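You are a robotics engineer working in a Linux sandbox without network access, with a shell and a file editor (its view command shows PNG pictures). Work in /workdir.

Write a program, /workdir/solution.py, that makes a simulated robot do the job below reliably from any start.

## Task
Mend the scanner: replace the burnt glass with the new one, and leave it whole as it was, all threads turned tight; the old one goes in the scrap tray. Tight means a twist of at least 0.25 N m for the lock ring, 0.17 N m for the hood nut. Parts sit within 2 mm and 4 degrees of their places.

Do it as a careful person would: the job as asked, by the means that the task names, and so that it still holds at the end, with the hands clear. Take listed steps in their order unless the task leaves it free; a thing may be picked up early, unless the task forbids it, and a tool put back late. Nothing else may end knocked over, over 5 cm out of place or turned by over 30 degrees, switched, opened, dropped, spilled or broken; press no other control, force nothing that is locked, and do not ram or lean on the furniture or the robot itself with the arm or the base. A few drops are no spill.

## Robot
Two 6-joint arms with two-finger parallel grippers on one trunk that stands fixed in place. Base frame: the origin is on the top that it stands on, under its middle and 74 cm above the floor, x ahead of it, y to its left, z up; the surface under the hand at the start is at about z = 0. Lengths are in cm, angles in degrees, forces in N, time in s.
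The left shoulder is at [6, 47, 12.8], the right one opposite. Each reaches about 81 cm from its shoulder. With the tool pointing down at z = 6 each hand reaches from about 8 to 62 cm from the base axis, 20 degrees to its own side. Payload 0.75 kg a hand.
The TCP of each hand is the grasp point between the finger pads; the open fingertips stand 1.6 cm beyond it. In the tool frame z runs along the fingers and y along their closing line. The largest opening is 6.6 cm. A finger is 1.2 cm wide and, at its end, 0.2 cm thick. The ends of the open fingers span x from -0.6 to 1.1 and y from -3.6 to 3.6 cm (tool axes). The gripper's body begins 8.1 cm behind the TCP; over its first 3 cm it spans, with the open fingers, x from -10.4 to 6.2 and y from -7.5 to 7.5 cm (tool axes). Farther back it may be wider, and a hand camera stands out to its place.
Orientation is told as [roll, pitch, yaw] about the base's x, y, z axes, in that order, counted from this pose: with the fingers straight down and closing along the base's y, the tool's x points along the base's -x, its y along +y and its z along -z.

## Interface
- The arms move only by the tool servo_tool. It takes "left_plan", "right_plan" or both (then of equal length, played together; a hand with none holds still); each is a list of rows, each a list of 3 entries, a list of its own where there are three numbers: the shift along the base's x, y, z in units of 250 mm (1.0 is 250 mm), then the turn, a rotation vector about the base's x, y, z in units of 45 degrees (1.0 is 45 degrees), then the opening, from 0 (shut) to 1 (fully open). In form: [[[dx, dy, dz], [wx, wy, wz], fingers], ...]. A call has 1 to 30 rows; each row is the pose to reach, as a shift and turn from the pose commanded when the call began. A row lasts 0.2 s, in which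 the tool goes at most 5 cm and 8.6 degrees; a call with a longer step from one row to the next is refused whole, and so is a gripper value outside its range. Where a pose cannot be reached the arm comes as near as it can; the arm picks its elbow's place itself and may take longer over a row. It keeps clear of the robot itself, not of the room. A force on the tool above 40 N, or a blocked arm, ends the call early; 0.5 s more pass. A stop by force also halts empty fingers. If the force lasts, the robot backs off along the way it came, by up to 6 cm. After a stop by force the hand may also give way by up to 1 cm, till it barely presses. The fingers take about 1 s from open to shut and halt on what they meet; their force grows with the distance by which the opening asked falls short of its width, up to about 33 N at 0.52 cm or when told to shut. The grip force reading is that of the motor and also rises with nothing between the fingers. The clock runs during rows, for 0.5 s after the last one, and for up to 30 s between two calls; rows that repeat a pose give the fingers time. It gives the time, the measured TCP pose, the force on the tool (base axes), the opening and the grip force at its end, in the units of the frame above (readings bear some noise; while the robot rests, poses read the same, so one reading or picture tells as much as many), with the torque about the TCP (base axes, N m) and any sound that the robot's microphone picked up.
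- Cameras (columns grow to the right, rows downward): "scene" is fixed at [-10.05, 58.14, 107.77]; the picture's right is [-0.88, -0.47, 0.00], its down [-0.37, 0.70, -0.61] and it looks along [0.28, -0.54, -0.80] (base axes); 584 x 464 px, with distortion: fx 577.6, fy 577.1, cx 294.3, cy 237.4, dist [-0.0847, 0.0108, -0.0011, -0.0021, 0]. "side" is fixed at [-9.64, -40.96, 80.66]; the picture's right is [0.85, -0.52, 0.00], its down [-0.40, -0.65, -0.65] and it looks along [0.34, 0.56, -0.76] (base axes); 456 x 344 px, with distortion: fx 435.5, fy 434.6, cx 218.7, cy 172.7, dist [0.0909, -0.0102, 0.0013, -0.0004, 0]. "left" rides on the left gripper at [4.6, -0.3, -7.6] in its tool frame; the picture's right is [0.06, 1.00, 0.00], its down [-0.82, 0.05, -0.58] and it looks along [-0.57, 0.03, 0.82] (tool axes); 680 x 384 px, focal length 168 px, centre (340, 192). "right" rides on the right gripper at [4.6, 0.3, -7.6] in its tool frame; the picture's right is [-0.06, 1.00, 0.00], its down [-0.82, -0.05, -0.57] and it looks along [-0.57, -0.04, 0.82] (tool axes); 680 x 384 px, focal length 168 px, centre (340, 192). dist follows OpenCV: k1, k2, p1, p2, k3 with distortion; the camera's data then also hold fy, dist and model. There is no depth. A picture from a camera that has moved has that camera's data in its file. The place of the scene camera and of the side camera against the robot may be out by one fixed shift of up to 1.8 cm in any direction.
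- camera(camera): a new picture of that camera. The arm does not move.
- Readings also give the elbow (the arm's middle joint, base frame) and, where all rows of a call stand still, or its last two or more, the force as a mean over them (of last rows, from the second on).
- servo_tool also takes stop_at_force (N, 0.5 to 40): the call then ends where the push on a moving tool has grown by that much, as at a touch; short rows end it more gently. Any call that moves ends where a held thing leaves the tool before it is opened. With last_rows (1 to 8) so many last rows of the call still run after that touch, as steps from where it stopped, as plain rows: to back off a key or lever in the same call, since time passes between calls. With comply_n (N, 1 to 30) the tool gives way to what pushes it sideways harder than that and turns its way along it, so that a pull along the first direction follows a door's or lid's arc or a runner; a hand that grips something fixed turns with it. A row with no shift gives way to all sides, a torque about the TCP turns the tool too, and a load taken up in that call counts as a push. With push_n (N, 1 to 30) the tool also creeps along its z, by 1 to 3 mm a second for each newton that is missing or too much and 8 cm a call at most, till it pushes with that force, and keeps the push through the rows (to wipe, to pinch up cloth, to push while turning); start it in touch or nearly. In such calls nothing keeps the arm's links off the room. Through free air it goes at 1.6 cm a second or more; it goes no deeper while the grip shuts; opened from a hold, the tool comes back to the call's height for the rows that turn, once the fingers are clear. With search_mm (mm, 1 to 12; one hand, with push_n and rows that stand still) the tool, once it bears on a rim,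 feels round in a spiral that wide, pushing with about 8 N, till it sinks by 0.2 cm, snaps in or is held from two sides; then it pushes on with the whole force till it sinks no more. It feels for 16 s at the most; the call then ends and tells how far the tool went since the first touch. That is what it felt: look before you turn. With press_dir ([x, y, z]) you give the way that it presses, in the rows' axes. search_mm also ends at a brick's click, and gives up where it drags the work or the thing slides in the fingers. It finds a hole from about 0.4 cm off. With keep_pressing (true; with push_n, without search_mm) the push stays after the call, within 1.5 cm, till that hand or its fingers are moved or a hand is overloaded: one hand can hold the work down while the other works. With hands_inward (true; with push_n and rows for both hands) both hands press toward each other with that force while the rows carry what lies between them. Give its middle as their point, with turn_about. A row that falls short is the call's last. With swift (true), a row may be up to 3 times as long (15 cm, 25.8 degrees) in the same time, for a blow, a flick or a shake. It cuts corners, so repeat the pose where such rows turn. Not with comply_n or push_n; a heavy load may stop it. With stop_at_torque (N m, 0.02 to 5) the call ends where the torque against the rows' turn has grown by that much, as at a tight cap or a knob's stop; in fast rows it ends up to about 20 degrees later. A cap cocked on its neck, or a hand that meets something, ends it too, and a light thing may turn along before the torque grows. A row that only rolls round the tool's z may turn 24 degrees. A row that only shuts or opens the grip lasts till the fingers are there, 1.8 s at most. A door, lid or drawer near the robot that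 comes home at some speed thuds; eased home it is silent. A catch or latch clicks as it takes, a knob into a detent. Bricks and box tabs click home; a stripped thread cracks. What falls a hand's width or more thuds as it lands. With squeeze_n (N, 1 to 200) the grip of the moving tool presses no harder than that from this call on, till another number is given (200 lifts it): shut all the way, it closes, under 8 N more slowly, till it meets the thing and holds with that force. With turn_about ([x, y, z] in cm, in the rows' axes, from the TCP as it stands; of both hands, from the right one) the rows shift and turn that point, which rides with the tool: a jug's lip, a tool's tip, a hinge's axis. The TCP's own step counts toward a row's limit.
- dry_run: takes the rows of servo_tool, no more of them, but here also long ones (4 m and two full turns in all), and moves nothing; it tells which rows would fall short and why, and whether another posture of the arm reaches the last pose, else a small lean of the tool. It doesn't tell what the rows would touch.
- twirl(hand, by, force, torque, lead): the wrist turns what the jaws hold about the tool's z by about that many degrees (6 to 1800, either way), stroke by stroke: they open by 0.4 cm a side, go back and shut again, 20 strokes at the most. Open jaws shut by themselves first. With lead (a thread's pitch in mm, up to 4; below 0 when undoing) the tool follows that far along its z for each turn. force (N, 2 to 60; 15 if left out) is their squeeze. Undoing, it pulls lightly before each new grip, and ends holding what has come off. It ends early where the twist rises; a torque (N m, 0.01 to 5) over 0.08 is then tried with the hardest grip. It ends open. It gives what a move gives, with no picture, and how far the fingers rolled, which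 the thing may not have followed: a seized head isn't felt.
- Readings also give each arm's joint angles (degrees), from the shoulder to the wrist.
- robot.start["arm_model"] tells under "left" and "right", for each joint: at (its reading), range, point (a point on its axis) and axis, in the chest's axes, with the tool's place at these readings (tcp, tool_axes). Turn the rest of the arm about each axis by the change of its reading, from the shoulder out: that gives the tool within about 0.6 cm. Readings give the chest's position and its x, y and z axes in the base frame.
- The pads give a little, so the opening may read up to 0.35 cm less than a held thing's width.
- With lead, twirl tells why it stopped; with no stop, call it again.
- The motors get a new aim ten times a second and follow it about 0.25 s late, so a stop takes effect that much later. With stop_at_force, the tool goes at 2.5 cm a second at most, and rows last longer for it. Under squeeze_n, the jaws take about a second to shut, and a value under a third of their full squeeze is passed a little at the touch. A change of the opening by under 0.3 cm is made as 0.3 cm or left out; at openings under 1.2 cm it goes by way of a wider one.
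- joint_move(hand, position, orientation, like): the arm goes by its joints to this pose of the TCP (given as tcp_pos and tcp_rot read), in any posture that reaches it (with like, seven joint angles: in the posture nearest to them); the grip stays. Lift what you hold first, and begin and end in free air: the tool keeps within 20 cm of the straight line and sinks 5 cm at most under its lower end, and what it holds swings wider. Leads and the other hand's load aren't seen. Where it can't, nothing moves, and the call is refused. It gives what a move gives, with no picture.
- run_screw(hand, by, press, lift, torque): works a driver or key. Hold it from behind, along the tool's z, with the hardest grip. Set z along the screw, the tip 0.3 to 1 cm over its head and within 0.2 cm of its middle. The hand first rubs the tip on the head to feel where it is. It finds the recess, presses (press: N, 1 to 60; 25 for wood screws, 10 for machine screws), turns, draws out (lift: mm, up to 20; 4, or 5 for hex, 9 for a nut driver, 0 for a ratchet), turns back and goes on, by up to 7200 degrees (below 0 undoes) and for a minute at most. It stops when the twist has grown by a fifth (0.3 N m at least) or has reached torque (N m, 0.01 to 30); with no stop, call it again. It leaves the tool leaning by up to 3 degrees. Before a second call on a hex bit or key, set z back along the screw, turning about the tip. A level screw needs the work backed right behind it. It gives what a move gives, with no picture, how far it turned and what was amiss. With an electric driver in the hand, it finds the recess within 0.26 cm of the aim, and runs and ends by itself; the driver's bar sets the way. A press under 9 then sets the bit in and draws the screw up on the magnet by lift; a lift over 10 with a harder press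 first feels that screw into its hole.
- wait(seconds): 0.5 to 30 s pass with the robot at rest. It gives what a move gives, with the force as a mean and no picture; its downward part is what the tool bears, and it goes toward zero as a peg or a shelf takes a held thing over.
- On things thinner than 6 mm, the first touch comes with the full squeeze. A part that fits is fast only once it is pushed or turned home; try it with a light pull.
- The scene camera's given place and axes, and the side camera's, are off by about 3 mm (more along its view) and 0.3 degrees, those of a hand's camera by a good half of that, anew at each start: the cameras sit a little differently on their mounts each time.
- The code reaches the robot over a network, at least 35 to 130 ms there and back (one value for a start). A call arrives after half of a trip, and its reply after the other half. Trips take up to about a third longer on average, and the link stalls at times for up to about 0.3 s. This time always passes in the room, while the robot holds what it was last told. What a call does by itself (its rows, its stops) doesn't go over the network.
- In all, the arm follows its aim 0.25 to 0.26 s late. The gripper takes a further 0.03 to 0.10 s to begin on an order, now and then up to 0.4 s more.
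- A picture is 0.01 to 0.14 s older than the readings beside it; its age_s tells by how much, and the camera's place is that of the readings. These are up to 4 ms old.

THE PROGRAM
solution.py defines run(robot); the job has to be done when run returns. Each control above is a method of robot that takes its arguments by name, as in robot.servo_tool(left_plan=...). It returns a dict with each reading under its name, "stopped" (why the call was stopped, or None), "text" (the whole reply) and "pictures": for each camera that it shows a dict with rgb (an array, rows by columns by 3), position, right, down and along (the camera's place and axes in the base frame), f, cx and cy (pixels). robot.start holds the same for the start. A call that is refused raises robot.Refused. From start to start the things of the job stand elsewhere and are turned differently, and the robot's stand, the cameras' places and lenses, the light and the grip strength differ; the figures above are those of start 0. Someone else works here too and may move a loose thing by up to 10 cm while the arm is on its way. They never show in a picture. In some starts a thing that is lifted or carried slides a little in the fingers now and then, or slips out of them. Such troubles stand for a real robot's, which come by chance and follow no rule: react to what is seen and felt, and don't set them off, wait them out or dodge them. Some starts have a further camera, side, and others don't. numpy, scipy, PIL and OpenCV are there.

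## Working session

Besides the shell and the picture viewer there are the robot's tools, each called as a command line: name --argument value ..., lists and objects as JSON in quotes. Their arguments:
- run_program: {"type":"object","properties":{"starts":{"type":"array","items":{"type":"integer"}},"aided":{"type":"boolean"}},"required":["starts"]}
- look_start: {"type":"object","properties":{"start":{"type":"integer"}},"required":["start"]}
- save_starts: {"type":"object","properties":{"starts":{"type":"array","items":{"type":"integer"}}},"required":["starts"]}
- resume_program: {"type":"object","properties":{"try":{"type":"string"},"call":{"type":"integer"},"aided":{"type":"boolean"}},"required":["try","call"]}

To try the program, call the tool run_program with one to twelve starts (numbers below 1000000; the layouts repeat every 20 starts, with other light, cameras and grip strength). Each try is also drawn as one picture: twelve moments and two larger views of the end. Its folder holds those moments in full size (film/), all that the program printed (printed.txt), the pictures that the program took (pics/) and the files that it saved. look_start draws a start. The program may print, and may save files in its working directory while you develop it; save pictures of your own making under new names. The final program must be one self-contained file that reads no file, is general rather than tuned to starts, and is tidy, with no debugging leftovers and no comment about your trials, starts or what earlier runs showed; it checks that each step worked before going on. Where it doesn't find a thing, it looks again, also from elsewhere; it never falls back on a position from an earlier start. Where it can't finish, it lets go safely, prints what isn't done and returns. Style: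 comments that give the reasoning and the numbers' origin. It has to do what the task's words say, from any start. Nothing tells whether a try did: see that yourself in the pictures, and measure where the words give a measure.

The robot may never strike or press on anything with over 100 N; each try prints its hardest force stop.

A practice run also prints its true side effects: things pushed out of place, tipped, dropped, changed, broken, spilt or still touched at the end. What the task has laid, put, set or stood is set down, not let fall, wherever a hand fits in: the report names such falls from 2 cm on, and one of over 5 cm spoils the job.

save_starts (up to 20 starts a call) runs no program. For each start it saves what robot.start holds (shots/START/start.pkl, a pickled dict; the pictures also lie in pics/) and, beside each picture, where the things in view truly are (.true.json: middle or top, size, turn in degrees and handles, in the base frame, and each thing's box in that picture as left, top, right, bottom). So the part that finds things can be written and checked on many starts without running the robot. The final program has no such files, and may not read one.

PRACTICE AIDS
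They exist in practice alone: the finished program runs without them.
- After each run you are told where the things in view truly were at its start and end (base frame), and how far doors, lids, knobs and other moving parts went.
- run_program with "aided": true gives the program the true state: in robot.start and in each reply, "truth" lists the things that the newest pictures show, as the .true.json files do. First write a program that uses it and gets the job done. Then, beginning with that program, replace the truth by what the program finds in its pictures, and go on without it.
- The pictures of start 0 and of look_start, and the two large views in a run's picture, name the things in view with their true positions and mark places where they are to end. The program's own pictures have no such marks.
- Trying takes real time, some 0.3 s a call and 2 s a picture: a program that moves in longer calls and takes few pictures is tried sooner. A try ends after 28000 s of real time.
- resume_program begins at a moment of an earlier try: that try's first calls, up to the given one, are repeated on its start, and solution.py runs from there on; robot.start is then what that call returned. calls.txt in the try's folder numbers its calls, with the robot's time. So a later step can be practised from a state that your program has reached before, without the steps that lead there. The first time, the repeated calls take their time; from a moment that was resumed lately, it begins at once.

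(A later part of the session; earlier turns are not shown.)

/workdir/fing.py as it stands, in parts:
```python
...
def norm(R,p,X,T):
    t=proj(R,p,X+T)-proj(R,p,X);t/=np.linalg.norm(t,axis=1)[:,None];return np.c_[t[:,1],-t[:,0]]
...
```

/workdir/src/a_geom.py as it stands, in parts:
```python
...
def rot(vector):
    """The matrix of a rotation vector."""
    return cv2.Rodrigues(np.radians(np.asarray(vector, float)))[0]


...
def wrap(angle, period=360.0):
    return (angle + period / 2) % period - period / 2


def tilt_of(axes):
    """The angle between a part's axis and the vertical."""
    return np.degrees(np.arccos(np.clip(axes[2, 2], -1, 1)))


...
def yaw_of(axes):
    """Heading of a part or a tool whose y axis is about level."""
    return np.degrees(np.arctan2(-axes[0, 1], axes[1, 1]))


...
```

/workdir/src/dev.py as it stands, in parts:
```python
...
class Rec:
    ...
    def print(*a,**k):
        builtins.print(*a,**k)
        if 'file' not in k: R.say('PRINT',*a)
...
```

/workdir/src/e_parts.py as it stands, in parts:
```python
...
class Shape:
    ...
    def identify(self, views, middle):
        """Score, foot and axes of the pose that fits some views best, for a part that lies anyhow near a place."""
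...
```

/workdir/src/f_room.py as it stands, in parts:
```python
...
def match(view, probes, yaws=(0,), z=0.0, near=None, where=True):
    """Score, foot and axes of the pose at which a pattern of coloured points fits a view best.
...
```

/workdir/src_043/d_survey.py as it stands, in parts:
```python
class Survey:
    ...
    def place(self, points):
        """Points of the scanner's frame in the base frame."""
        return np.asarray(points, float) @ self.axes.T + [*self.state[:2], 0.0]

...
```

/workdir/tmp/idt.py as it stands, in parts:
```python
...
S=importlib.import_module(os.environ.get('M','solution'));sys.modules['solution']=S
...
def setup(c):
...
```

```bash
cd /workdir; cat src/a_geom.py src/b_view.py src/dev.py
```

```text
"""Mend the scanner: change its burnt glass and screw it together again.

The steps are those of the leaflet, first backwards and then forwards.  The hood nuts, the hood,
the lock ring and the seal come off and are set down on the table, the burnt glass goes in the
tray, the new one goes in, and the rest goes back on.

The arms' readings are off by millimetres and degrees, while the fits have a millimetre of play.
So all fine work goes by the hand cameras: the scanner's top tells where a hand truly is (Survey),
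and a part's outline tells where it stands or how it sits in the fingers (Shape).  Each step checks
its result by sight or by feel and raises Trouble if that is wrong.  The hands then get empty and
clear, a part that has gone astray is looked for, and the step is begun again (Job).

Lengths are in cm, angles in degrees, forces in N and torques in N m.
"""

from contextlib import suppress
from copy import copy
from itertools import product
from operator import itemgetter

import cv2
import numpy as np
from scipy.spatial import ConvexHull
from scipy.spatial.transform import Rotation

# ---------------------------------------------------------------------------------------- Geometry

# The scanner, in its own frame: origin on the table under the lens, y along the
# line of the two studs.  Sizes were measured in hand-camera pictures.
PLATE_X, PLATE_Y, PLATE_Z = 4.53, 8.77, 6.2   # half sizes and height of the black top
PLATE_THICK = 1.0
STUD_Y = 7.0

# The gripper, in the tool frame (from the robot's data sheet).
FULL_OPEN = 6.6
TIP = 1.6                                     # the fingertips stand this far beyond the TCP
DOWN = np.diag([-1.0, 1.0, -1.0])             # tool axes at roll = pitch = yaw = 0

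UP = np.array([0.0, 0.0, 1.0])
MERIT = itemgetter(0)                         # what a search gives has its score first


class Trouble(Exception):
    """A step did not work out."""


def rot(vector):
    """The matrix of a rotation vector."""
    return cv2.Rodrigues(np.radians(np.asarray(vector, float)))[0]


def rotvec(matrix):
    return Rotation.from_matrix(matrix).as_rotvec(degrees=True)


def spin(yaw):
    return rot([0.0, 0.0, yaw])


def facing(yaw, lean=0.0):
    """Axes of a tool that points down, leaning about its closing line (above 0: camera up)."""
    return spin(yaw) @ DOWN @ rot([0.0, lean, 0.0])


def lean_for(axis):
    """The lean at which an axis, given in the tool frame, points up."""
    return np.degrees(np.arctan2(axis[0], -axis[2]))


def aligning(axis, goal):
    """The least turn that takes one direction to another."""
    normal = np.cross(axis, goal)
    return rot(normal / (length(normal) + 1e-9) * np.degrees(np.arctan2(length(normal), axis @ goal)))


def wrap(angle, period=360.0):
    return (angle + period / 2) % period - period / 2


def tilt_of(axes):
    """The angle between a part's axis and the vertical."""
    return np.degrees(np.arccos(np.clip(axes[2, 2], -1, 1)))


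def heading_of(vector):
    return np.degrees(np.arctan2(vector[1], vector[0]))


def yaw_of(axes):
    """Heading of a part or a tool whose y axis is about level."""
    return np.degrees(np.arctan2(-axes[0, 1], axes[1, 1]))


def length(vector):
    return float(np.linalg.norm(vector))


def circle(centre, radius, count=24):
    angle = np.arange(count) * 2 * np.pi / count
    return np.asarray(centre, float) + radius * np.c_[np.cos(angle), np.sin(angle), 0 * angle]


def box(x, y, z):
    """The corners of a level rectangle, from its half sizes and its height."""
    return np.array([[-x, -y, z], [x, -y, z], [x, y, z], [-x, y, z]], float)


def ramp(value, low, high):
    """0 at `low` and 1 at `high`, with an even slope between them."""
    return np.clip((value - low) / (high - low), 0, 1)


class Chain:
    """Kinematics of one arm, from the model that the robot gives."""

    REAL = [0, 1, 3, 4, 5, 6]                 # the third of the seven readings is no joint

    def __init__(self, model, chest, chest_axes):
        to_base = np.array(chest_axes).T
        self.at = np.array(model["at"])[self.REAL]
        self.limits = np.array(model["range"])[self.REAL]
        self.points = np.array(model["point"])[self.REAL] @ to_base.T + chest
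        axes = np.array(model["axis"])[self.REAL] @ to_base.T
        self.axes = axes / np.linalg.norm(axes, axis=1)[:, None]
        self.tcp = to_base @ model["tcp"] + chest
        self.tool = Rotation.from_matrix(to_base @ np.array(model["tool_axes"]).T).as_matrix()
        self.shoulder = self.points[1]

    def forward(self, q):
        """TCP, tool axes and the Jacobian (cm and degrees per degree) at joint angles q."""
        turn, shift, axes, points = np.eye(3), np.zeros(3), [], []
        for axis, point, angle in zip(self.axes, self.points, q - self.at):
            axes.append(turn @ axis)
            points.append(turn @ point + shift)
            step = rot(axis * angle)
            shift = shift + turn @ (point - step @ point)
            turn = turn @ step
        tcp, axes = turn @ self.tcp + shift, np.array(axes)
        jacobian = np.vstack([np.radians(np.cross(axes, tcp - np.array(points))).T, axes.T])
        return tcp, turn @ self.tool, jacobian

    def permits(self, q, margin):
        """Whether joint angles exist, and keep a margin to their limits."""
        return q is not None and bool(((self.limits[:, 0] + margin < q) & (q < self.limits[:, 1] - margin)).all())

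    def elbow(self, q):
        point = self.points[2]
        for k in (1, 0):
            point = self.points[k] + rot(self.axes[k] * (q[k] - self.at[k])) @ (point - self.points[k])
        return point

    def inverse(self, tcp, axes, q):
        """Joint angles near q for a pose, or None where the arm is too short."""
        q = np.array(q, float)
        for _ in range(40):
            now, now_axes, jacobian = self.forward(q)
            error = np.r_[tcp - now, rotvec(axes @ now_axes.T)]
            if np.abs(error).max() < 1e-3:
                return q
            step = np.linalg.lstsq(jacobian, error, rcond=None)[0]
            q += step * min(1.0, 25.0 / np.abs(step).max())
            q[2] = max(q[2], 3.0)             # never through the stretched elbow
        return None


# ---------------------------------------------------------------------------------------- Pictures

# Middle and half width of each colour's hue.  Brass mirrors the green table, so its range is wide.
HUES = {"brass": (52.0, 27.0), "red": (5.0, 20.0), "blue": (214.0, 20.0)}
TABLE_RGB = np.float32([75, 90, 72])          # the table as a camera with no colour cast shows it


def greenness(rgb):
    """By what share green exceeds red and blue.  The 8 keeps the grain of dark pixels from passing for colour."""
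    return (rgb[..., 1] - (rgb[..., 0] + rgb[..., 2]) / 2) / (rgb.max(-1) + 8)


def balanced(rgb):
    """A picture freed of its camera's cast and brightness.  Its greenest seventh is table in any view."""
    rgb = rgb.astype(np.float32)
    patches = cv2.resize(rgb, None, fx=1 / 8, fy=1 / 8, interpolation=cv2.INTER_AREA).reshape(-1, 3)
    table = np.median(patches[np.argsort(greenness(patches))[-len(patches) // 7:]], 0)
    return rgb * (TABLE_RGB / np.maximum(table, 20))


def paint(rgb, colour):
    """How much each pixel looks like a colour, from 0 to 1.

    Brightness counts only against the table's, since the light differs."""
    hue, saturation, value = np.moveaxis(cv2.cvtColor(rgb, cv2.COLOR_RGB2HSV), -1, 0)
    if colour in HUES:
        middle, width = HUES[colour]
        vivid = ramp(saturation * value / (value + 8), 0.28, 0.45)
        return ramp(np.abs(wrap(hue - middle)), width + 6, width - 6) * vivid
    green = greenness(rgb)                    # a sixth for the table, under a twentieth for grey things
    table = ramp(green, 0.07, 0.13) * ramp(np.abs(hue - 120), 60, 45)
    if colour == "table":
        return table
    light = np.median(value[table > 0.9]) if (table > 0.9).any() else np.median(value)
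    if colour == "black":
        return ramp(value / light, 0.62, 0.42) * ramp(green, 0.16, 0.10)
    if colour == "paper":
        return ramp(value / light, 1.05, 1.3) * ramp(green, 0.13, 0.07) * ramp(saturation, 0.35, 0.25)
    return ramp(green, 0.13, 0.07) * ramp(saturation, 0.35, 0.22) * ramp(value / light, 0.5, 0.75)   # silver


class View:
    """A picture and the pose of its camera (columns of `axes`: right, down, along)."""

    def __init__(self, picture, position=None, axes=None):
        self.rgb = balanced(picture["rgb"])
        self.position = np.array(picture["position"]) if position is None else position
        self.axes = np.array([picture[k] for k in ("right", "down", "along")]).T if axes is None else axes
        self.focal = np.array([picture["f"], picture.get("fy", picture["f"])])
        self.centre = np.array([picture["cx"], picture["cy"]]) - 0.5   # pixel middles are whole numbers
        self.dist = picture.get("dist")
        self.hidden = np.zeros(self.rgb.shape[:2], np.uint8)           # what the fingers and their load cover
        self.colours = {}

    def project(self, points):
        """The pixels at which points show, through the lens's distortion if it has any."""
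        local = (points - self.position) @ self.axes
        xy = local[..., :2] / np.maximum(local[..., 2:], 1e-3)
        if self.dist is not None:
            k1, k2, p1, p2, k3 = self.dist
            x, y = np.moveaxis(np.clip(xy, -1.2, 1.2), -1, 0)          # the lens model holds in the picture only
            r2 = x * x + y * y
            gain = 1 + r2 * (k1 + r2 * (k2 + r2 * k3))
            xy = np.stack([x * gain + 2 * p1 * x * y + p2 * (r2 + 2 * x * x),
                           y * gain + p1 * (r2 + 2 * y * y) + 2 * p2 * x * y], -1)
        return xy * self.focal + self.centre

    def outward(self, points, tangents):
        """Pixels of points on an outline, and the unit normals to the left of their tangents."""
        pixels = self.project(points)
        along = self.project(points + 0.01 * tangents) - pixels
        along /= np.linalg.norm(along, axis=-1, keepdims=True)
        return pixels, np.stack([along[..., 1], -along[..., 0]], -1)

    def cover(self, mask, points):
        """Mark the convex outline of some points in a mask, cut off 2 cm in front of the camera."""
        depth = (points - self.position) @ self.axes[:, 2] - 2.0
        front = depth > 0
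        if not front.any():
            return mask
        share = (depth[front, None] / (depth[front, None] - depth[~front]))[..., None]
        cuts = points[front, None] + share * (points[~front] - points[front, None])
        pixels = np.clip(self.project(np.vstack([points[front], cuts.reshape(-1, 3)])), -9000, 9000)
        return cv2.fillConvexPoly(mask, cv2.convexHull(np.round(pixels).astype(np.int32)), 1)

    def shrunk(self, factor):
        small = copy(self)
        small.rgb = cv2.resize(self.rgb, None, fx=1 / factor, fy=1 / factor, interpolation=cv2.INTER_AREA)
        small.hidden = cv2.resize(self.hidden, None, fx=1 / factor, fy=1 / factor, interpolation=cv2.INTER_AREA)
        small.focal, small.centre, small.colours = self.focal / factor, (self.centre + 0.5) / factor - 0.5, {}
        return small

    def paint(self, colour):
        if colour not in self.colours:
            self.colours[colour] = paint(self.rgb, colour)
        return self.colours[colour]


def sample(image, pixels, outside=None):
    """Image values at fractional pixels; the last axis of the result is the channel."""
    flat = pixels.reshape(-1, pixels.shape[-2], 2).astype(np.float32)
    border = cv2.BORDER_REPLICATE if outside is None else cv2.BORDER_CONSTANT
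    values = cv2.remap(image, flat, None, cv2.INTER_LINEAR, borderMode=border, borderValue=(outside or 0,) * 4)
    return values.reshape(*pixels.shape[:-1], -1)


STEP = 0.25                                   # profiles across an edge are read every quarter pixel


def profiles(image, pixels, normals, reach):
    """Offsets within reach, and the image one pixel inside and outside of each."""
    offsets = np.arange(-reach - 1, reach + 1 + STEP / 2, STEP)
    values = sample(image, pixels[:, None] + normals[:, None] * offsets[:, None])
    span = int(1 / STEP)
    return offsets[span:-span], values[:, :-2 * span], values[:, 2 * span:]


def dark_edge(view, pixels, normals, reach):
    """Offsets, the colour step at each, and how well it fits the border of something black."""
    offsets, inner, outer = profiles(view.rgb, pixels, normals, reach)
    step = np.linalg.norm(outer - inner, axis=2) * (outer.max(2) > inner.max(2))
    return offsets, step, np.minimum(step / (inner.max(2) + 25), 0.8)


def peaks(offsets, step, guess):
    """Middle and height of the step that lies within a pixel of each guess."""
    near = np.abs(offsets - guess[:, None]) <= 1.0
    top = (step * near).argmax(1)
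    height = step[np.arange(len(step)), top]
    weight = np.clip(step - 0.6 * height[:, None], 0, None) * (np.abs(offsets - offsets[top][:, None]) <= 1.5)
    return (weight * offsets).sum(1) / (weight.sum(1) + 1e-9), height


def straight_edge(view, pixels, normals, reach):
    """How far the two ends of a straight dark edge lie from the predicted pixels, and its weight; or None."""
    offsets, step, fit = dark_edge(view, pixels, normals, reach + 2)
    place = np.linalg.norm(pixels - pixels[0], axis=1)
    mix = np.c_[1 - place / place[-1], place / place[-1]]
    # Try all lines in reach, so that glints and clutter at single points count for little.
    ends = np.arange(-reach, reach + 0.01, 0.5)
    lines = np.stack(np.meshgrid(ends, ends), -1).reshape(-1, 2)
    lines = lines[np.abs(lines[:, 0] - lines[:, 1]) <= 1 + 0.15 * place[-1]]
    index = np.round((lines @ mix.T - offsets[0]) / STEP).astype(int)
    score = fit[np.arange(len(fit)), index].mean(1) * (1 - 0.15 * (lines ** 2).mean(1) / reach ** 2)
    line = lines[score.argmax()]
    # Refine the best one by the points that are sharp (a step of 20 grey levels) and within a third of a pixel.
    found, height = peaks(offsets, step, mix @ line)
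    for _ in range(4):
        weight = np.minimum(height / 20, 1) ** 2 / (1 + ((found - mix @ line) / 0.35) ** 2)
        line = np.linalg.solve(mix.T @ (mix * weight[:, None]) + 1e-3 * np.eye(2),
                               mix.T @ (found * weight) + 1e-3 * line)
    if weight.mean() < 0.35 or score.max() < 0.12:
        return None
    return line, weight.sum()


# Outline of a finger in the tool frame, with y counted from its pad: the two corners of the tip,
# then a point farther back on the camera's side and on the far side.  Measured in the hand's own pictures.
FINGER = np.array([[0.883, 0.026, 1.642], [-0.119, 0.006, 1.590], [1.569, 1.871, -2.0], [-2.125, 0.560, -4.0]])


def finger_outline(side, width):
    return (FINGER + [0, width / 2, 0]) * [1, side, 1]


def camera_mount(picture, hand, width):
    """Place and axes of a hand camera in the tool frame, or None if the fingers do not show.

    The camera sits up to 3 mm off its place on the data sheet, so that is fitted to the
    outline of the fingers.  Its turn is off by 0.2 degrees only, and is left as given."""
    s = 1 if hand == "left" else -1
    axes = Rotation.from_matrix(np.array([[s * 0.0597, 0.9982, 0.0002], [-0.8166, s * 0.0488, -0.5751],
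                                          [-0.5741, s * 0.0343, 0.8181]]).T).as_matrix()
    drawn = np.array([4.647, -s * 0.283, -7.594])
    view = View(picture, drawn.copy(), axes)
    edges = []
    for side in (-1, 1):
        near, far, back, far_back = finger_outline(side, width)
        for a, b, first, last in ((near, far, 0.2, 0.8), (back, near, 0.4, 0.93), (far, far_back, 0.05, 0.8)):
            edges.append((a + np.linspace(first, last, 14)[:, None] * (b - a), side * (a - b)))
    for reach in (8, 4, 2):
        # Least squares: the data sheet is good to 0.15 cm, the end of an edge to 0.3 pixels.
        rows, wanted = list(np.eye(3) / 0.15), list((drawn - view.position) / 0.15)
        for points, tangent in edges:
            pixels, normals = view.outward(points, tangent)
            edge = straight_edge(view, pixels, normals, reach)
            for end, offset in zip((0, -1), edge[0] if edge else ()):
                moved = view.project(points[end] - 1e-3 * np.eye(3)) - pixels[end]
                rows.append(moved @ normals[end] / 1e-3 / 0.3)
                wanted.append(offset / 0.3)
        rows, wanted, weight = np.array(rows), np.array(wanted), np.ones(len(rows))
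        for _ in range(5):
            shift = np.linalg.lstsq(rows * weight[:, None], wanted * weight, rcond=None)[0]
            weight[3:] = 1 / np.sqrt(1 + (rows @ shift - wanted)[3:] ** 2)
        view.position = view.position + shift
    return (view.position, axes) if weight[3:].sum() > 6 else None     # half of the twelve ends agree


def finger_mask(picture, mount, width):
    """The part of a hand's picture that its fingers cover: all below their upper outlines."""
    view = View(picture, *mount)
    for side in (-1, 1):
        near, far, back, far_back = view.project(finger_outline(side, width))
        knuckle = near + 2.2 * (back - near)
        outline = [far + 4 * (far_back - far), far, near, knuckle, knuckle + [side * 60, -8],
                   knuckle + [side * 600, 20], knuckle + [side * 600, 900]]
        cv2.fillPoly(view.hidden, [np.round(outline).astype(np.int32)], 1)
    return view.hidden


import pickle, time, traceback
np.set_printoptions(suppress=True,linewidth=250,precision=2)
NAMES={'hood':'air hood'}
class Rec:
    """development recorder"""
    def __init__(s,robot):
        s._r=robot;s.start=robot.start;s.Refused=robot.Refused;s.n=0;s.log=[];s.truth=robot.start.get('truth');s.f=open('log.txt','w');s.t=robot.start.get('t',0);s.t0=time.time();s.depth=0
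    def say(s,*a):
        print(s.n,' '*s.depth,*[np.round(x,2) if isinstance(x,(np.ndarray,float)) else x for x in a],file=s.f,flush=True)
    def __getattr__(s,name):
        if name.startswith('__'): raise AttributeError(name)
        def f(**k):
            r=getattr(s._r,name)(**k);s.n+=1
            if name=='camera': s.truth=r.get('truth')
            if 't' in r: s.t=r['t']
            ex=[l for l in r['text'].split('\n') if not l.startswith(('left','right','chest','t:','taken','every row'))]
            if ex or 'short' in r['text']: s.say('!!',name,ex or r['text'])
            s.log.append((name,k,{a:b for a,b in r.items() if a not in('text','pictures','truth')}))
            return r
        return f
    def tr(s,part,near):
        c=[t for t in s.truth or [] if 'centre' in t and t['name']==NAMES.get(part.name,part.name)]
        if not c: return ''
        t=min(c,key=lambda t:length(np.array(t['centre'])-near));return f"TRUE {np.array(t['centre'])} tilt {t['tilt']} yaw {t['yaw']}"
def keep(R,a,v,tag,**k):
    cv2.imwrite(f'p{R.n:04d}_{tag}.png',np.clip(v.rgb[...,::-1],0,255).astype(np.uint8))
    pickle.dump(dict(hand=a.side,q=a.q,mount=a.mount,width=a.width,state=a.survey.state,cov=a.survey.cov,position=v.position,axes=v.axes,truth=R.truth,chain=a.chain.__dict__,**k),open(f'p{R.n:04d}_{tag}.pkl','wb'))
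def hook(cls,name,before=None,after=None):
    f=getattr(cls,name)
    def g(s,*a,**k):
        R=s.robot
        if before: before(R,s,*a,**k)
        R.depth+=1
        try: r=f(s,*a,**k)
        finally: R.depth-=1
        if after: after(R,s,r,*a,**k)
        return r
    setattr(cls,name,g)
def brief(a):
    p,ax=a.pose();return f"{a.side[0]} {p} {Rotation.from_matrix(ax@DOWN).as_euler('xyz',degrees=True).round(1)} F {a.force} T {a.torque[2]} w {a.width}"
def rel(a,p):
    return (p-a.survey.place([0,0,0]))@a.survey.axes
def seen(R,a,r,*_,**k):
    if a.held:
        p,A=a.pose();mid=a.foot()+A@a.hold[:,2]*a.held.shape.height/2
        R.say('see',a.edges,'tip',a.tip,'hold',rotvec(a.hold@spin(-yaw_of(a.hold@DOWN.T@DOWN))@DOWN) if 0 else a.hold[:2,2]*57.3,'mid',mid,'rel',rel(a,mid),R.tr(a.held,mid))
    else: R.say('see',a.edges,brief(a),a.survey.state[:3],a.survey.offsets(a.side))
    keep(R,a,r,(a.held.name.replace(' ','') if a.held else 'see'),held=a.held and (a.held.name,a.tip,a.hold))
def checkpoint(R,job,k):
    rs=[job,job.room,*job.hands]
    for o in rs: o.robot=None
    class P(pickle.Pickler):
        def persistent_id(s,o): return next((n for n in('NUT','GLASS','BURNT','SEAL','RING','HOOD') if o is globals()[n]),None)
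    def flat(o): return o
    with open(f'ck{R.n+R.base:04d}_{k}.pkl','wb') as f:
        import copyreg
        P(f).dump(dict(survey=job.survey.__dict__,green=job.room.green,things=[{a:b for a,b in t.__dict__.items() if a in('foot','axes','lost','mounted','place','grasp','dropped','decoys')} for t in (job.room.scanner,job.room.tray,job.room.leaflet,*job.room.parts)],
            hands=[{a:(job.room.parts.index(b) if a=='held' and b else b) for a,b in h.__dict__.items() if a not in('robot','room','survey','chain')} for h in job.hands],chains=[h.chain.__dict__ for h in job.hands],start={a:b for a,b in R.start0.items() if a!='truth'} if k==0 else None))
    for o in rs: o.robot=R
def restore(R,f):
    import glob,os
    d=pickle.load(open(f,'rb'));live=R.start;R.start=R.start0=pickle.load(open(glob.glob(os.path.dirname(f)+'/ck*_0.pkl')[0],'rb'))['start'];job=Job(R);job.survey.__dict__.update(d['survey']);job.room.green=d['green']
    for t,s in zip((job.room.scanner,job.room.tray,job.room.leaflet,*job.room.parts),d['things']): t.__dict__.update(s)
    if isinstance(job.hood.grasp,np.ndarray): job.hood.grasp=(yaw_of(job.hood.grasp),round(lean_for(job.hood.grasp[2])))
    for h,s in zip(job.hands,d['hands']):
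        h.__dict__.update(s)
        if h.held is not None: h.held=job.room.parts[h.held]
    return job
def hooks():
    tag=lambda n:(lambda R,s,*a,**k:R.say(n,getattr(s,'side','')[:1],*[getattr(x,'name',x) for x in a if not isinstance(x,(Hand,tuple))],f't={R.t} real={time.time()-R.t0:.0f}'))
    for n in('pick','park','discard','insert','take_bearings','tighten','start_thread','recover','set_down','examine','drag'): hook(Hand,n,tag(n))
    hook(Hand,'see',after=seen)
    def rec(R,job):
        if R.start.get('truth'):
            time.sleep(1.5);R.camera(camera='scene');v=R.camera(camera='scene')['pictures']['scene'];cv2.imwrite(f'p{R.n:04d}_scene.png',v['rgb'][...,::-1])
            R.say('TRUTH',[(t['name'],t['centre'],t['tilt']) for t in R.truth if 'centre' in t])
    hook(Job,'recover',rec)
    hook(Hand,'behold',after=lambda R,a,r,p,*_:R.say('behold',p.foot,round(tilt_of(p.axes),1),round(yaw_of(p.axes),1),'rel',rel(a,p.foot),R.tr(p,p.foot)))
    hook(Hand,'examine',after=lambda R,a,r,p,*_:R.say('examined',p.foot+p.axes[:,2]*p.shape.height/2,p.axes[:,2],round(tilt_of(p.axes),1),round(yaw_of(p.axes),1),R.tr(p,p.foot)))
    hook(Hand,'travel',after=lambda R,a,r,*_:R.say('travel',brief(a)))
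    hook(Hand,'grip',after=lambda R,a,r,o,**k:R.say('grip',o,brief(a)))
    hook(Hand,'turn',after=lambda R,a,r,p,ang,**k:R.say('turn',round(ang),r,'roll',a.roll,'tw',a.twist(p),brief(a)))
    hook(Hand,'comes_off',after=lambda R,a,r:R.say('pull',r,brief(a)))
    hook(Hand,'lower',after=lambda R,a,r,*_:R.say('lower',r,a.foot(),'rel',rel(a,a.foot()),a.force))
    def sett(R,a,r,p,ax,tip=np.zeros(3),**k):
        t,A=a.pose();e=t+A@tip-p
        if length(e[:2])>.12 or abs(e[2])>.26: R.say('settle off',e)
    hook(Hand,'settle',after=sett)
    def sagw(R,a,r,*_,**k):
        if np.abs(a.sag).max()>3: R.say('SAG',a.side,a.sag,'q',a.q)
    hook(Hand,'follow',after=sagw)
    def spot(R,room,r,t,v):
        R.say('spot',t.name,round(r[0],2),r[1],round(yaw_of(r[2])),R.tr(t,r[1]))
    hook(Room,'spot',after=spot)
    w=Job.works
    def works(job,step,*a):
        def f(*a):
            try: step(*a)
            except (ValueError,cv2.error): job.robot.say(traceback.format_exc());raise
        return w(job,f,*a)
    Job.works=works
    sh=Shape.shift_in
    def sh2(s,*a):
        r=sh(s,*a)
        if a[-1] in(8,20): REC.say('   shift_in',r[0],round(r[1],2))
        return r
    Shape.shift_in=sh2
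    fit=Shape.fit
    def fit2(s,*a,**k):
        r=fit(s,*a,**k)
        if r[2]<.6 and not getattr(REC,'quiet',0): REC.say('   weak fit',round(r[2],2))
        return r
    Shape.fit=fit2
    if hasattr(Shape,'identify'):
        idf=Shape.identify
        def id2(s,*a):
            REC.quiet=1;t=time.time();r=idf(s,*a);REC.quiet=0;REC.say('   identify',round(r[0],2),round(time.time()-t,1));return r
        Shape.identify=id2
def play(R,job,first=0,last=99):
    steps=job.steps()[first:last]
    for k,s in enumerate(steps,first):
        if k==0 or R.log and R.log[-1][0]!='dry_run': checkpoint(R,job,k)
        R.say('=====',k,s[0],f't={R.t} real={time.time()-R.t0:.0f}')
        if not job.attempt(*s[1:]):
            print('STOPPED',s[0]);job.works(job.stand_clear);return
    R.say('DONE',f't={R.t} real={time.time()-R.t0:.0f}')
def run(robot):
    global REC,print
    R=REC=Rec(robot);R.base=0;R.start0=R.start;hooks();import builtins
    def print(*a,**k):
        builtins.print(*a,**k)
        if 'file' not in k: R.say('PRINT',*a)
    try: exp(R)
    finally: pickle.dump(R.log,open('log.pkl','wb'))
```

```bash
cd /workdir/tmp; cat idt.py; echo ------; cat mkid.py; echo ------; cat mock2.py; echo -----; cat mock.py; ls ../runs | tail -30
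```

```text
import sys,pickle,time,os;sys.path.insert(0,'/workdir')
os.environ['OMP_NUM_THREADS']='1'
import numpy as np,cv2,importlib
cv2.setNumThreads(1)
S=importlib.import_module(os.environ.get('M','solution'));sys.modules['solution']=S
np.set_printoptions(suppress=True,linewidth=200,precision=2)
C=pickle.load(open('ID.pkl','rb'))
class Rob: start=pickle.load(open('../shots/0/start.pkl','rb'))
def setup(c):
    J=S.Job.__new__(S.Job);S.Hand.__init__=lambda *a:None;S.Job.__init__(J,Rob);views=[]
    part=[p for p in J.room.parts if p.name==c['name']]
    if c['ck']:
        J.survey.state=c['ck']['state']
        for t,s in zip((J.room.scanner,J.room.tray,J.room.leaflet,*J.room.parts),c['ck']['things']): t.__dict__.update(s)
        part.sort(key=lambda p:S.length(p.foot-c['mid'])-(100 if p.mounted==False and 0 else 0))
    for v in c['views']:
        pic=dict(rgb=v['rgb'],f=168.4,cx=340.,cy=192.);w=S.View(pic,v['position'],v['axes']);w.hidden=S.finger_mask(pic,v['mount'],v['width'])
        if c['ck']: w=J.room.without(w,[t for t in J.room.doubles(part[0]) if t.foot is not None and t is not J.room.body and not(t in J.room.parts and c['shape']=='NUT' and S.length(t.foot-c['mid'])<4)])
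        views.append(w)
    return J,part[0],views
def one(a):
    k,seed=a;c=C[k];J,part,views=setup(c);sh=part.shape;rng=np.random.default_rng(k*100+seed)
    mid=c['mid']+rng.normal(0,1,3)*[1,1,.5]*(1.6 if c['shape']=='HOOD' else .8)
    if seed==0 and c['spot'] is not None and S.length(c['spot']+sh.centre-c['mid'])<6: mid=c['spot']+sh.centre
    t=time.time();s,f,A=sh.identify(views,mid);m=f+A[:,2]*sh.height/2;tl=S.tilt_of(A)
    dt=abs(tl-c['tilt'])
    if sh in(S.GLASS,S.BURNT): dt=min(dt,abs(180-tl-c['tilt']))
    bad=dt>12 or S.length(m-c['mid'])>1.6
    return f"{'BAD' if bad else '   '} {k} {c['run']} {c['shape']} old {c.get('score')} new {s:.2f} err {m-c['mid']} tilt {tl:.0f}/{c['tilt']:.0f} yaw {S.yaw_of(A):.0f}/{c['yaw']:.0f} {time.time()-t:.1f}s"
if __name__=='__main__':
    from multiprocessing import Pool
    sel=sys.argv[1];n=int(sys.argv[2])
    with Pool(2) as P:
        for r in P.imap(one,[(k,s) for k,c in enumerate(C) if sel=='all' or (c['shape']=='HOOD')==(sel=='HOOD') for s in range(n)]): print(r,flush=True)
------
"""dataset of close looks: raw pictures, camera poses, masks"""
import re,glob,os,pickle,sys,numpy as np,cv2
import sol043 as S
sys.modules['solution']=S
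NAME={'hood nut':'NUT','seal ring':'SEAL','lock ring':'RING','new glass':'GLASS','hood':'HOOD','burnt glass':'BURNT'}
class U(pickle.Unpickler):
    def persistent_load(s,p): return None
def rawof(run,n):
    calls=[int(l.split()[0]) for l in open(run+'/calls.txt') if l.split()[-1]=='camera']
    pics=[p for p in sorted(glob.glob(run+'/pics/*.png'),key=lambda p:int(os.path.basename(p).split('_')[0])) if '/000_' not in p]
    assert len(calls)==len(pics),(len(calls),len(pics))
    return pics[calls.index(n)]
out=[]
old=pickle.load(open('ID.pkl','rb')) if len(sys.argv)>1 else []
for f in sorted(glob.glob('/workdir/runs/%s*/log.txt'%(sys.argv[1] if len(sys.argv)>1 else '0[234]'))):
    run=os.path.dirname(f);L=open(f).read().split('\n');cur=None;spot={}
    for l in L:
        m=re.match(r'(\d+) +spot (.*?) [-\d.]+ \[(.*?)\]',l)
        if m: spot[m.group(2)]=np.array(m.group(3).split(),float)
        m=re.match(r'(\d+) +examine [lr] (.*) t=',l)
        if m: cur=dict(run=os.path.basename(run),name=m.group(2),ns=[],spot=spot.get(m.group(2)));spot.pop(m.group(2),0)
        if cur is None: continue
        m=re.match(r'(\d+) +see ',l)
        if m: cur['ns'].append(int(m.group(1)))
        m=re.match(r'\d+ +identify (\S+)',l)
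        if m: cur['score']=float(m.group(1))
        m=re.match(r'(\d+) +examined \[(.*?)\] \[(.*?)\] (\S+) (\S+) TRUE \[(.*?)\] tilt (\S+) yaw (\S+)',l)
        if m:
            g=m.groups();cur.update(n=int(g[0]),got=np.array(g[1].split(),float),axis=np.array(g[2].split(),float),mid=np.array(g[5].split(),float),tilt=float(g[6]),yaw=float(g[7]))
            cur['views']=[]
            cks=[c for c in sorted(glob.glob(run+'/ck*.pkl')) if int(os.path.basename(c)[2:6])<=cur['n']]
            cur['ck']=U(open(cks[-1],'rb')).load() if cks and not cks[-1].endswith('_0.pkl') else None
            if cur['ck']: cur['ck']=dict(things=cur['ck']['things'],state=cur['ck']['survey']['state'])
            for n in cur['ns']:
                p=glob.glob(f'{run}/p{n:04d}_*.pkl')[0];d=pickle.load(open(p,'rb'))
                raw=rawof(run,n) if '/043_' in run else '/nil';rgb=cv2.imread(raw if os.path.exists(raw) else p[:-3]+'png')[...,::-1]
                cur['views'].append(dict(rgb=rgb,position=d['position'],axes=d['axes'],mount=d['mount'],width=d['width'],raw=os.path.exists(raw)))
            cur['shape']=NAME[cur['name']];out.append(cur);cur=None
seen=set();keep=[]
for c in old+out:
    key=(c['run'][4:],c['shape'],tuple(c['mid'].round(0)),c['tilt'])
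    if key in seen and c['shape']!='HOOD': continue
    seen.add(key);keep.append(c)
pickle.dump(keep,open('ID.pkl','wb'));print(len(keep),sum(c['shape']=='HOOD' for c in keep),sum(all(v['raw'] for v in c['views']) for c in keep),sum(c['ck'] is not None for c in keep))
------
from lib import *
import solution as S,time,traceback
T=pickle.load(open('T.pkl','rb'))
class Rob:
    class Refused(Exception): pass
    def __init__(s,k): s.start=pickle.load(open(f'../shots/{k}/start.pkl','rb'));s.rows=0;s.calls=0;s.trace=[];s.notes=[]
    def camera(s,camera): return s.start
    def dry_run(s,**k): return {"text":""}
def send(a,commands,openings=None,**o):
    R=a.robot;R.calls+=1+len(commands)//31;R.rows+=len(commands);p0,A0,_=a.chain.forward(a.command)
    for c in commands:
        p,A,_=a.chain.forward(c);w=rotvec(A@A0.T)
        if length(p-p0)>4.9 or (length(w)>8.5 and length(np.cross(w,A[:,2]))>.2) or length(w)>23.9: R.notes.append(f'step {length(p-p0):.1f} {length(w):.1f}')
        if (c<a.chain.limits[:,0]).any() or (c>a.chain.limits[:,1]).any(): R.notes.append(f'limit {c}')
        p0,A0=p,A;R.trace.append((a.side,p))
        a.load=np.clip(a.load+c-a.command,-a.FRICTION,a.FRICTION);a.command=np.array(c)
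    a.q=a.command-a.sag-a.load
    if openings: a.opening=openings[-1]
    a.width=a.opening
S.Arm.send=send
H=S.Hand
H.see=lambda a,**k:setattr(a,'edges',4) or View(a.robot.start['pictures']['scene'])
H.behold=H.check_width=lambda *a:None
S.Shape.shift_in=lambda *a:(0,1)
def lower(a,foot,axes,tip):
    z=max(foot[2],a.held.seat[2] if a.room.over_scanner(foot) else .4*a.room.in_tray(foot*[1,1,0])-a.held.shape.bottom(axes@a.hold));a.move(np.r_[foot[:2],z]-axes@a.tip,axes);return z>foot[2]
H.lower=lower
def uns(a,p): p.place[2]=p.seat[2];a.regrip(p,-160);a.turn(p,320);p.foot=a.pose()[0]-p.grip*UP
H.unscrew=uns
def tig(a,p): p.place[2]=p.tight;a.regrip(p,160);a.turn(p,-200);a.withdraw(p)
H.tighten=tig;H.spans=lambda *a:True;H.comes_off=lambda a:False
tb=H.take_bearings
def tb2(a): a.surveyed=True;tb(a)
H.take_bearings=tb2
S.Arm.look=lambda a:None;S.Arm.unlock_elbow=lambda a:None
lg=H.let_go
def lg2(a):
    p=a.held;lg(a);a.robot.notes.append(f'{a.side[0]}:{p.name.split()[0]}({p.foot[0]:.0f},{p.foot[1]:.0f})' if p.foot[2]<2 else f'{a.side[0]}:{p.name.split()[0]}');a.robot.put.append([s for s in p.solids()])
H.let_go=lg2
import os
pk=H.pick
def pk2(a,*x): a.robot.picks=getattr(a.robot,'picks',0)+1;pk(a,*x)
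H.pick=pk2
def ex(a,p): p.dropped=False
H.examine=ex;S.Job.find=(lambda f:lambda J,*t:[setattr(x,'lost',False) for x in t] if all(x.foot is not None for x in t) else f(J,*t))(S.Job.find)
S.print=lambda m:R.set.append(m[9:])
Rob.wait=lambda s,**k:None
nt=S.Arm.note
S.Arm.note=lambda a,r:r and nt(a,r)

tr=H.travel;pa=S.Arm.path
def pa2(a,poses):
    r=pa(a,poses)
    if r is None:
        P=[a.joints_for(*p) for p in poses]
        if any(q is None for q in P): a.robot.why.append('none')
        else:
            P=np.array([a.q,*P]);d=np.abs(np.diff(P,axis=0)).max(1);i=d.argmax();a.robot.why.append(f'jump {d.max():.0f} at {i}/{len(d)} {P[i].round()} {P[i+1].round()} maxabs {np.abs(P).max(0).round()} min {P.min(0).round()}')
    return r
S.Arm.path=pa2;Rob.why=[]
def tr2(a,*x):
    a.robot.why=[]
    try: tr(a,*x)
    except Trouble:
        if os.environ.get('V') and not getattr(a.robot,'told',0)>2:
            a.robot.told=getattr(a.robot,'told',0)+1
            print('NOWAY',a.side,a.held and a.held.name,a.pose()[0],a.q.round(),'->',x[0],a.joints_for(*x[:2]),len(a.robot.why),*a.robot.why[:3],sep='\n   ',flush=True)
        raise
H.travel=tr2
ims=[]
for k in [int(a) for a in sys.argv[1:] if a!='-v'] or range(20):
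    R=Rob(k);R.put=[];t=T[k];t0=time.time();J=S.Job(R);room=J.room
    if 'scrap tray' not in t: t['scrap tray']={13:dict(centre=[42,-13.5,0],yaw=0),16:dict(centre=[16.7,-12,0],yaw=-90)}[k]
    def spot(th,v):
        n={'scanner':'air hood'}.get(th.name,th.name);c=np.array([*t[n]['centre'][:2],0.]);A=spin(t[n]['yaw']+(0 if 'tray' in n else 90))
        return 1,c+A@[-9.65*(n=='leaflet'),0,0],A if n!='new glass' else np.eye(3)
    room.spot=spot
    for h in J.hands: h.mount=(np.array([4.6,0,-7.6]),np.eye(3))
    rng=np.random.default_rng(k+100*int(os.environ.get('SEED',0)));out=[]
    for s in J.steps():
        if s[0].startswith(('put on','put the')):
            p=s[2]
            if p.mounted: p.mounted=False
            for _ in range(200):
                A=spin(rng.uniform(0,360))@rot([0,rng.choice([90,90,180] if p.shape in(NUT,RING,SEAL) else [90,0] if p.shape is not HOOD else [0,0,180]),0])
                f=np.r_[p.foot[:2]+rng.uniform(-9,9,2),-p.shape.bottom(A)]
                if room.clearance((p.shape.points@A.T+f)[None],p)[0]>.7: break
            p.foot,p.axes=f,A
            R.picks=0;R.set=[]
            ok=J.attempt(*s[1:]);out.append(f'{p.name.split()[0]}{tilt_of(A):.0f}:{R.picks}'+('' if ok else f'FAIL{f}')+(str(sorted(set(R.set))) if R.set else ''))
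            if not ok:
                p.mounted=p is not J.burnt
                for h in J.hands: h.held=None
        elif not s[0].startswith('see that'): s[1](*s[2:])
    print(k,*out,*sorted(set(n for n in R.notes if n[1]!=':'))[:3],flush=True)
-----
from lib import *
import solution as S,time,traceback
T=pickle.load(open('T.pkl','rb'))
class Rob:
    class Refused(Exception): pass
    def __init__(s,k): s.start=pickle.load(open(f'../shots/{k}/start.pkl','rb'));s.rows=0;s.calls=0;s.trace=[];s.notes=[]
    def camera(s,camera): return s.start
    def dry_run(s,**k): return {"text":""}
def send(a,commands,openings=None,**o):
    R=a.robot;R.calls+=1+len(commands)//31;R.rows+=len(commands);p0,A0,_=a.chain.forward(a.command)
    for c in commands:
        p,A,_=a.chain.forward(c);w=rotvec(A@A0.T)
        if length(p-p0)>4.9 or (length(w)>8.5 and length(np.cross(w,A[:,2]))>.2) or length(w)>23.9: R.notes.append(f'step {length(p-p0):.1f} {length(w):.1f}')
        if (c<a.chain.limits[:,0]).any() or (c>a.chain.limits[:,1]).any(): R.notes.append(f'limit {c}')
        p0,A0=p,A;R.trace.append((a.side,p))
        a.load=np.clip(a.load+c-a.command,-a.FRICTION,a.FRICTION);a.command=np.array(c)
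    a.q=a.command-a.sag-a.load
    if openings: a.opening=openings[-1]
    a.width=a.opening
S.Arm.send=send
H=S.Hand
H.see=lambda a,**k:setattr(a,'edges',4) or View(a.robot.start['pictures']['scene'])
H.behold=H.check_width=lambda *a:None
S.Shape.shift_in=lambda *a:(0,1)
def lower(a,foot,axes,tip):
    z=max(foot[2],a.held.seat[2] if a.room.over_scanner(foot) else .4*a.room.in_tray(foot*[1,1,0])-a.held.shape.bottom(axes@a.hold));a.move(np.r_[foot[:2],z]-axes@a.tip,axes);return z>foot[2]
H.lower=lower
def uns(a,p): p.place[2]=p.seat[2];a.regrip(p,-160);a.turn(p,320);p.foot=a.pose()[0]-p.grip*UP
H.unscrew=uns
def tig(a,p): p.place[2]=p.tight;a.regrip(p,160);a.turn(p,-200);a.withdraw(p)
H.tighten=tig;H.spans=lambda *a:True;H.comes_off=lambda a:False
tb=H.take_bearings
def tb2(a): a.surveyed=True;tb(a)
H.take_bearings=tb2
S.Arm.look=lambda a:None;S.Arm.unlock_elbow=lambda a:None
lg=H.let_go
def lg2(a):
    p=a.held;lg(a);a.robot.notes.append(f'{a.side[0]}:{p.name.split()[0]}({p.foot[0]:.0f},{p.foot[1]:.0f})' if p.foot[2]<2 else f'{a.side[0]}:{p.name.split()[0]}');a.robot.put.append([s for s in p.solids()])
H.let_go=lg2
ims=[]
for k in [int(a) for a in sys.argv[1:] if a!='-v'] or range(20):
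    R=Rob(k);R.put=[];t=T[k];t0=time.time();J=S.Job(R);room=J.room
    if 'scrap tray' not in t: t['scrap tray']={13:dict(centre=[42,-13.5,0],yaw=0),16:dict(centre=[16.7,-12,0],yaw=-90)}[k]
    def spot(th,v):
        n={'scanner':'air hood'}.get(th.name,th.name);c=np.array([*t[n]['centre'][:2],0.]);A=spin(t[n]['yaw']+(0 if 'tray' in n else 90))
        return 1,c+A@[-9.65*(n=='leaflet'),0,0],A if n!='new glass' else np.eye(3)
    room.spot=spot
    for h in J.hands: h.mount=(np.array([4.6,0,-7.6]),np.eye(3))
    try:
        for s in J.steps(): s[1](*s[2:])
        for h in J.hands: h.rest()
    except Exception as e: R.notes.append('FAIL '+s[0]+' '+repr(e))
    print(k,R.calls,R.rows,round(time.time()-t0),*[n for n in R.notes if n[1]!=':' or '-v' in sys.argv])
    im=np.full((440,360,3),255,np.uint8);px=lambda p:np.round((np.array(p)[...,:2]*[1,-1]+[15,55])*4).astype(np.int32)
    for th in (room.leaflet,room.tray,room.scanner,room.body):
        for s in th.solids(): cv2.polylines(im,[cv2.convexHull(px(s))],True,(0,0,0))
    for so in R.put:
        for s in so: cv2.polylines(im,[cv2.convexHull(px(s))],True,(0,0,255))
    cv2.circle(im,tuple(px(t['new glass']['centre']).tolist()),7,(0,180,200),2)
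    for side,c in(('left',(255,150,0)),('right',(0,200,0))): cv2.polylines(im,[px([p for s,p in R.trace if s==side])],False,c)
    cv2.putText(im,str(k),(5,20),0,.7,(0,0,0));ims.append(im)
sheet(ims,5)
041_start94
041_start95
041_start96
041_start97
041_start98
041_start99
042_start104
042_start105
042_start106
042_start107
042_start108
042_start109
042_start110
042_start111
042_start124
042_start125
042_start126
042_start127
043_start108
043_start128
043_start129
043_start130
043_start131
043_start132
043_start133
043_start134
043_start135
043_start16
043_start64
043_start77
```

```bash
cd /workdir/tmp; nproc; cat > seatid.py <<'E'
from idt import *
for k,c in enumerate(C):
    if c['mid'][2]>6 and c['ck']:
        J,part,views=setup(c);sh=part.shape
        s,f,A=sh.identify(views,c['mid']+[.2,-.2,.1])
        if sh is S.GLASS and S.tilt_of(A)>90: f=f+A[:,2]*sh.height;A=A@S.rot([0,180,0])
        print(k,c['run'],c['shape'],len(views),round(s,2),'off',(f-J.survey.place(part.seat))@J.survey.axes,'tilt',round(S.tilt_of(A),1),'true',c['tilt'],c['mid'],'dyaw',round(S.wrap(S.yaw_of(A)-J.survey.state[2],180),1),flush=True)
E
python3 seatid.py; grep -c "does not sit right" ../runs/04*/log.txt | grep -v ":0"; grep -c SAG ../runs/04[123]*/log.txt | grep -v ":0"
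```

```text
2
24 025_start3 HOOD 3 0.9 off [ 0.06 -0.07 -0.02] tilt 0.5 true 0.0 [24.5 10.   9.4] dyaw -0.1
29 027_start13 RING 3 0.87 off [-0.14 -0.01  0.09] tilt 0.4 true 0.0 [24.5  5.   8.6] dyaw 0.4
34 027_start67 HOOD 3 0.9 off [ 0.13 -0.21 -0.12] tilt 0.3 true 0.0 [29.6  4.9  9.4] dyaw 0.2
42 030_start77 SEAL 3 0.77 off [-0.12 -0.01  0.2 ] tilt 0.8 true 0.0 [24.6  9.9  8.8] dyaw 0.3
55 041_start92 GLASS 3 0.78 off [ 0.2   0.05 -0.04] tilt 1.3 true 0.0 [14.6 10.   8.1] dyaw 0.3
65 043_start108 GLASS 3 0.79 off [-0.24  0.14  0.15] tilt 5.2 true 0.0 [19.5  0.1  8.1] dyaw -30.8
66 043_start108 SEAL 3 0.87 off [ 0.12 -0.08  0.2 ] tilt 10.0 true 9.0 [19.6 -0.2  9. ] dyaw -75.1
68 043_start128 SEAL 3 0.81 off [-0.06 -0.05  0.16] tilt 0.8 true 0.0 [19.6 -0.1  8.8] dyaw -1.0
74 043_start131 HOOD 3 0.82 off [-0.11 -0.03  2.11] tilt 41.3 true 41.0 [12.3 10.1 10.7] dyaw 0.3
75 043_start131 HOOD 3 0.81 off [-0.08  0.01  2.12] tilt 41.4 true 41.0 [12.3 10.1 10.7] dyaw 0.3
77 043_start131 HOOD 3 0.87 off [-0.02 -0.15 -0.06] tilt 0.4 true 0.0 [14.6  9.9  9.4] dyaw -0.1
../runs/041_start92/log.txt:1
../runs/043_start108/log.txt:3
../runs/043_start128/log.txt:1
../runs/043_start131/log.txt:1
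../runs/041_start96/log.txt:1
../runs/041_start99/log.txt:6
../runs/043_start131/log.txt:40
../runs/043_start134/log.txt:8
```

```bash
cd /workdir/tmp; cat > fdist.py <<'E'
import re,glob,numpy as np
out=[]
for f in glob.glob('../runs/04[123]*/log.txt'):
    for l in open(f):
        m=re.match(r'(\d+) +(travel|see \d) ([lr]) \[.*?\] \[.*?\] F \[(.*?)\]',l)
        if m: out.append((np.linalg.norm(np.array(m.group(4).split(),float)),f.split('/')[2],l[:150]))
out.sort(key=lambda x:-x[0]);print(len(out),np.percentile([o[0] for o in out],[50,90,99,99.9]))
for o in out[:14]: print(round(o[0],1),*o[1:])
E
python3 fdist.py
```

```text
3179 [1.93390796 3.9514553  6.95149036 8.32767113]
8.7 043_start77 257   travel r [23.98  4.08 17.8 ] [  0.6   0.2 134.3] F [-1.6 -8.  -3. ] T -0.05 w 6.6

8.6 043_start134 249   travel r [33.73  0.05 10.92] [ 0.2  1.  43.8] F [4.2 7.4 1.2] T 0.04 w 5.18

8.6 043_start134 250   see 4 r [33.72  0.02 10.9 ] [ 0.2  1.2 43.7] F [4.2 7.4 1.2] T 0.04 w 5.18 [33.74 -0.2  -0.65] [-0.51  0.13  0.25  0.57  2.83 -4.78]

8.3 043_start134 334   travel l [33.49 -0.33 12.57] [  0.1   0.6 -46. ] F [ 4.5 -7.   0.5] T 0.02 w 5.29

8.3 041_start97 266   travel r [24.26  4.17 16.89] [-0.  -0.2 44.4] F [-2.4 -7.7 -1.9] T 0.03 w 6.6

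8.3 041_start97 267   see 4 r [24.07  4.21 16.98] [-0.8 -0.7 44.2] F [-2.4 -7.7 -1.9] T 0.03 w 6.6 [24.42  9.77 -1.03] [ 0.69  0.14  0.16 -2.35  0.48 -0.81]

8.2 041_start94 357   travel l [33.65 -0.29 12.7 ] [  0.4   0.4 -45.7] F [ 4.8 -6.7  0.3] T -0.01 w 5.31

8.2 043_start134 178   travel l [34.13 -0.4  12.14] [  0.1  -0.1 -45.4] F [ 4.2 -7.   0.6] T 0.06 w 6.59

8.2 043_start134 179   see 4 l [34.13 -0.32 12.16] [ -0.    0.1 -45.4] F [ 4.2 -7.   0.6] T 0.06 w 6.59 [33.81 -0.19 -0.68] [ 0.67 -0.3   0.47 -0.37  0.37  1.84]

8.0 043_start132 283   travel l [19.4  -7.43  4.09] [  0.1   0.4 -75.1] F [ 1.2 -7.9 -0.8] T 0.05 w 3.48

8.0 043_start133 235   travel r [24.12  5.13 11.24] [-0.6  0.7 44.5] F [-2.8 -7.5 -0.4] T 0.05 w 5.26

8.0 043_start133 236   see 4 r [24.16  4.94 11.34] [-0.5  0.8 44.5] F [-2.8 -7.5 -0.4] T 0.05 w 5.26 [24.38  4.64 -0.32] [ 0.91 -0.17  0.24 -3.08  0.41  1.18]

8.0 041_start103 266   travel r [24.15  3.3  17.76] [  0.    0.1 134.2] F [-3.1 -6.8 -2.8] T -0.03 w 6.6

7.6 041_start94 236   travel r [34.01  0.08 11.2 ] [-0.1  1.1 44.8] F [-4.3 -6.3 -0.5] T 0.06 w 5.25
```

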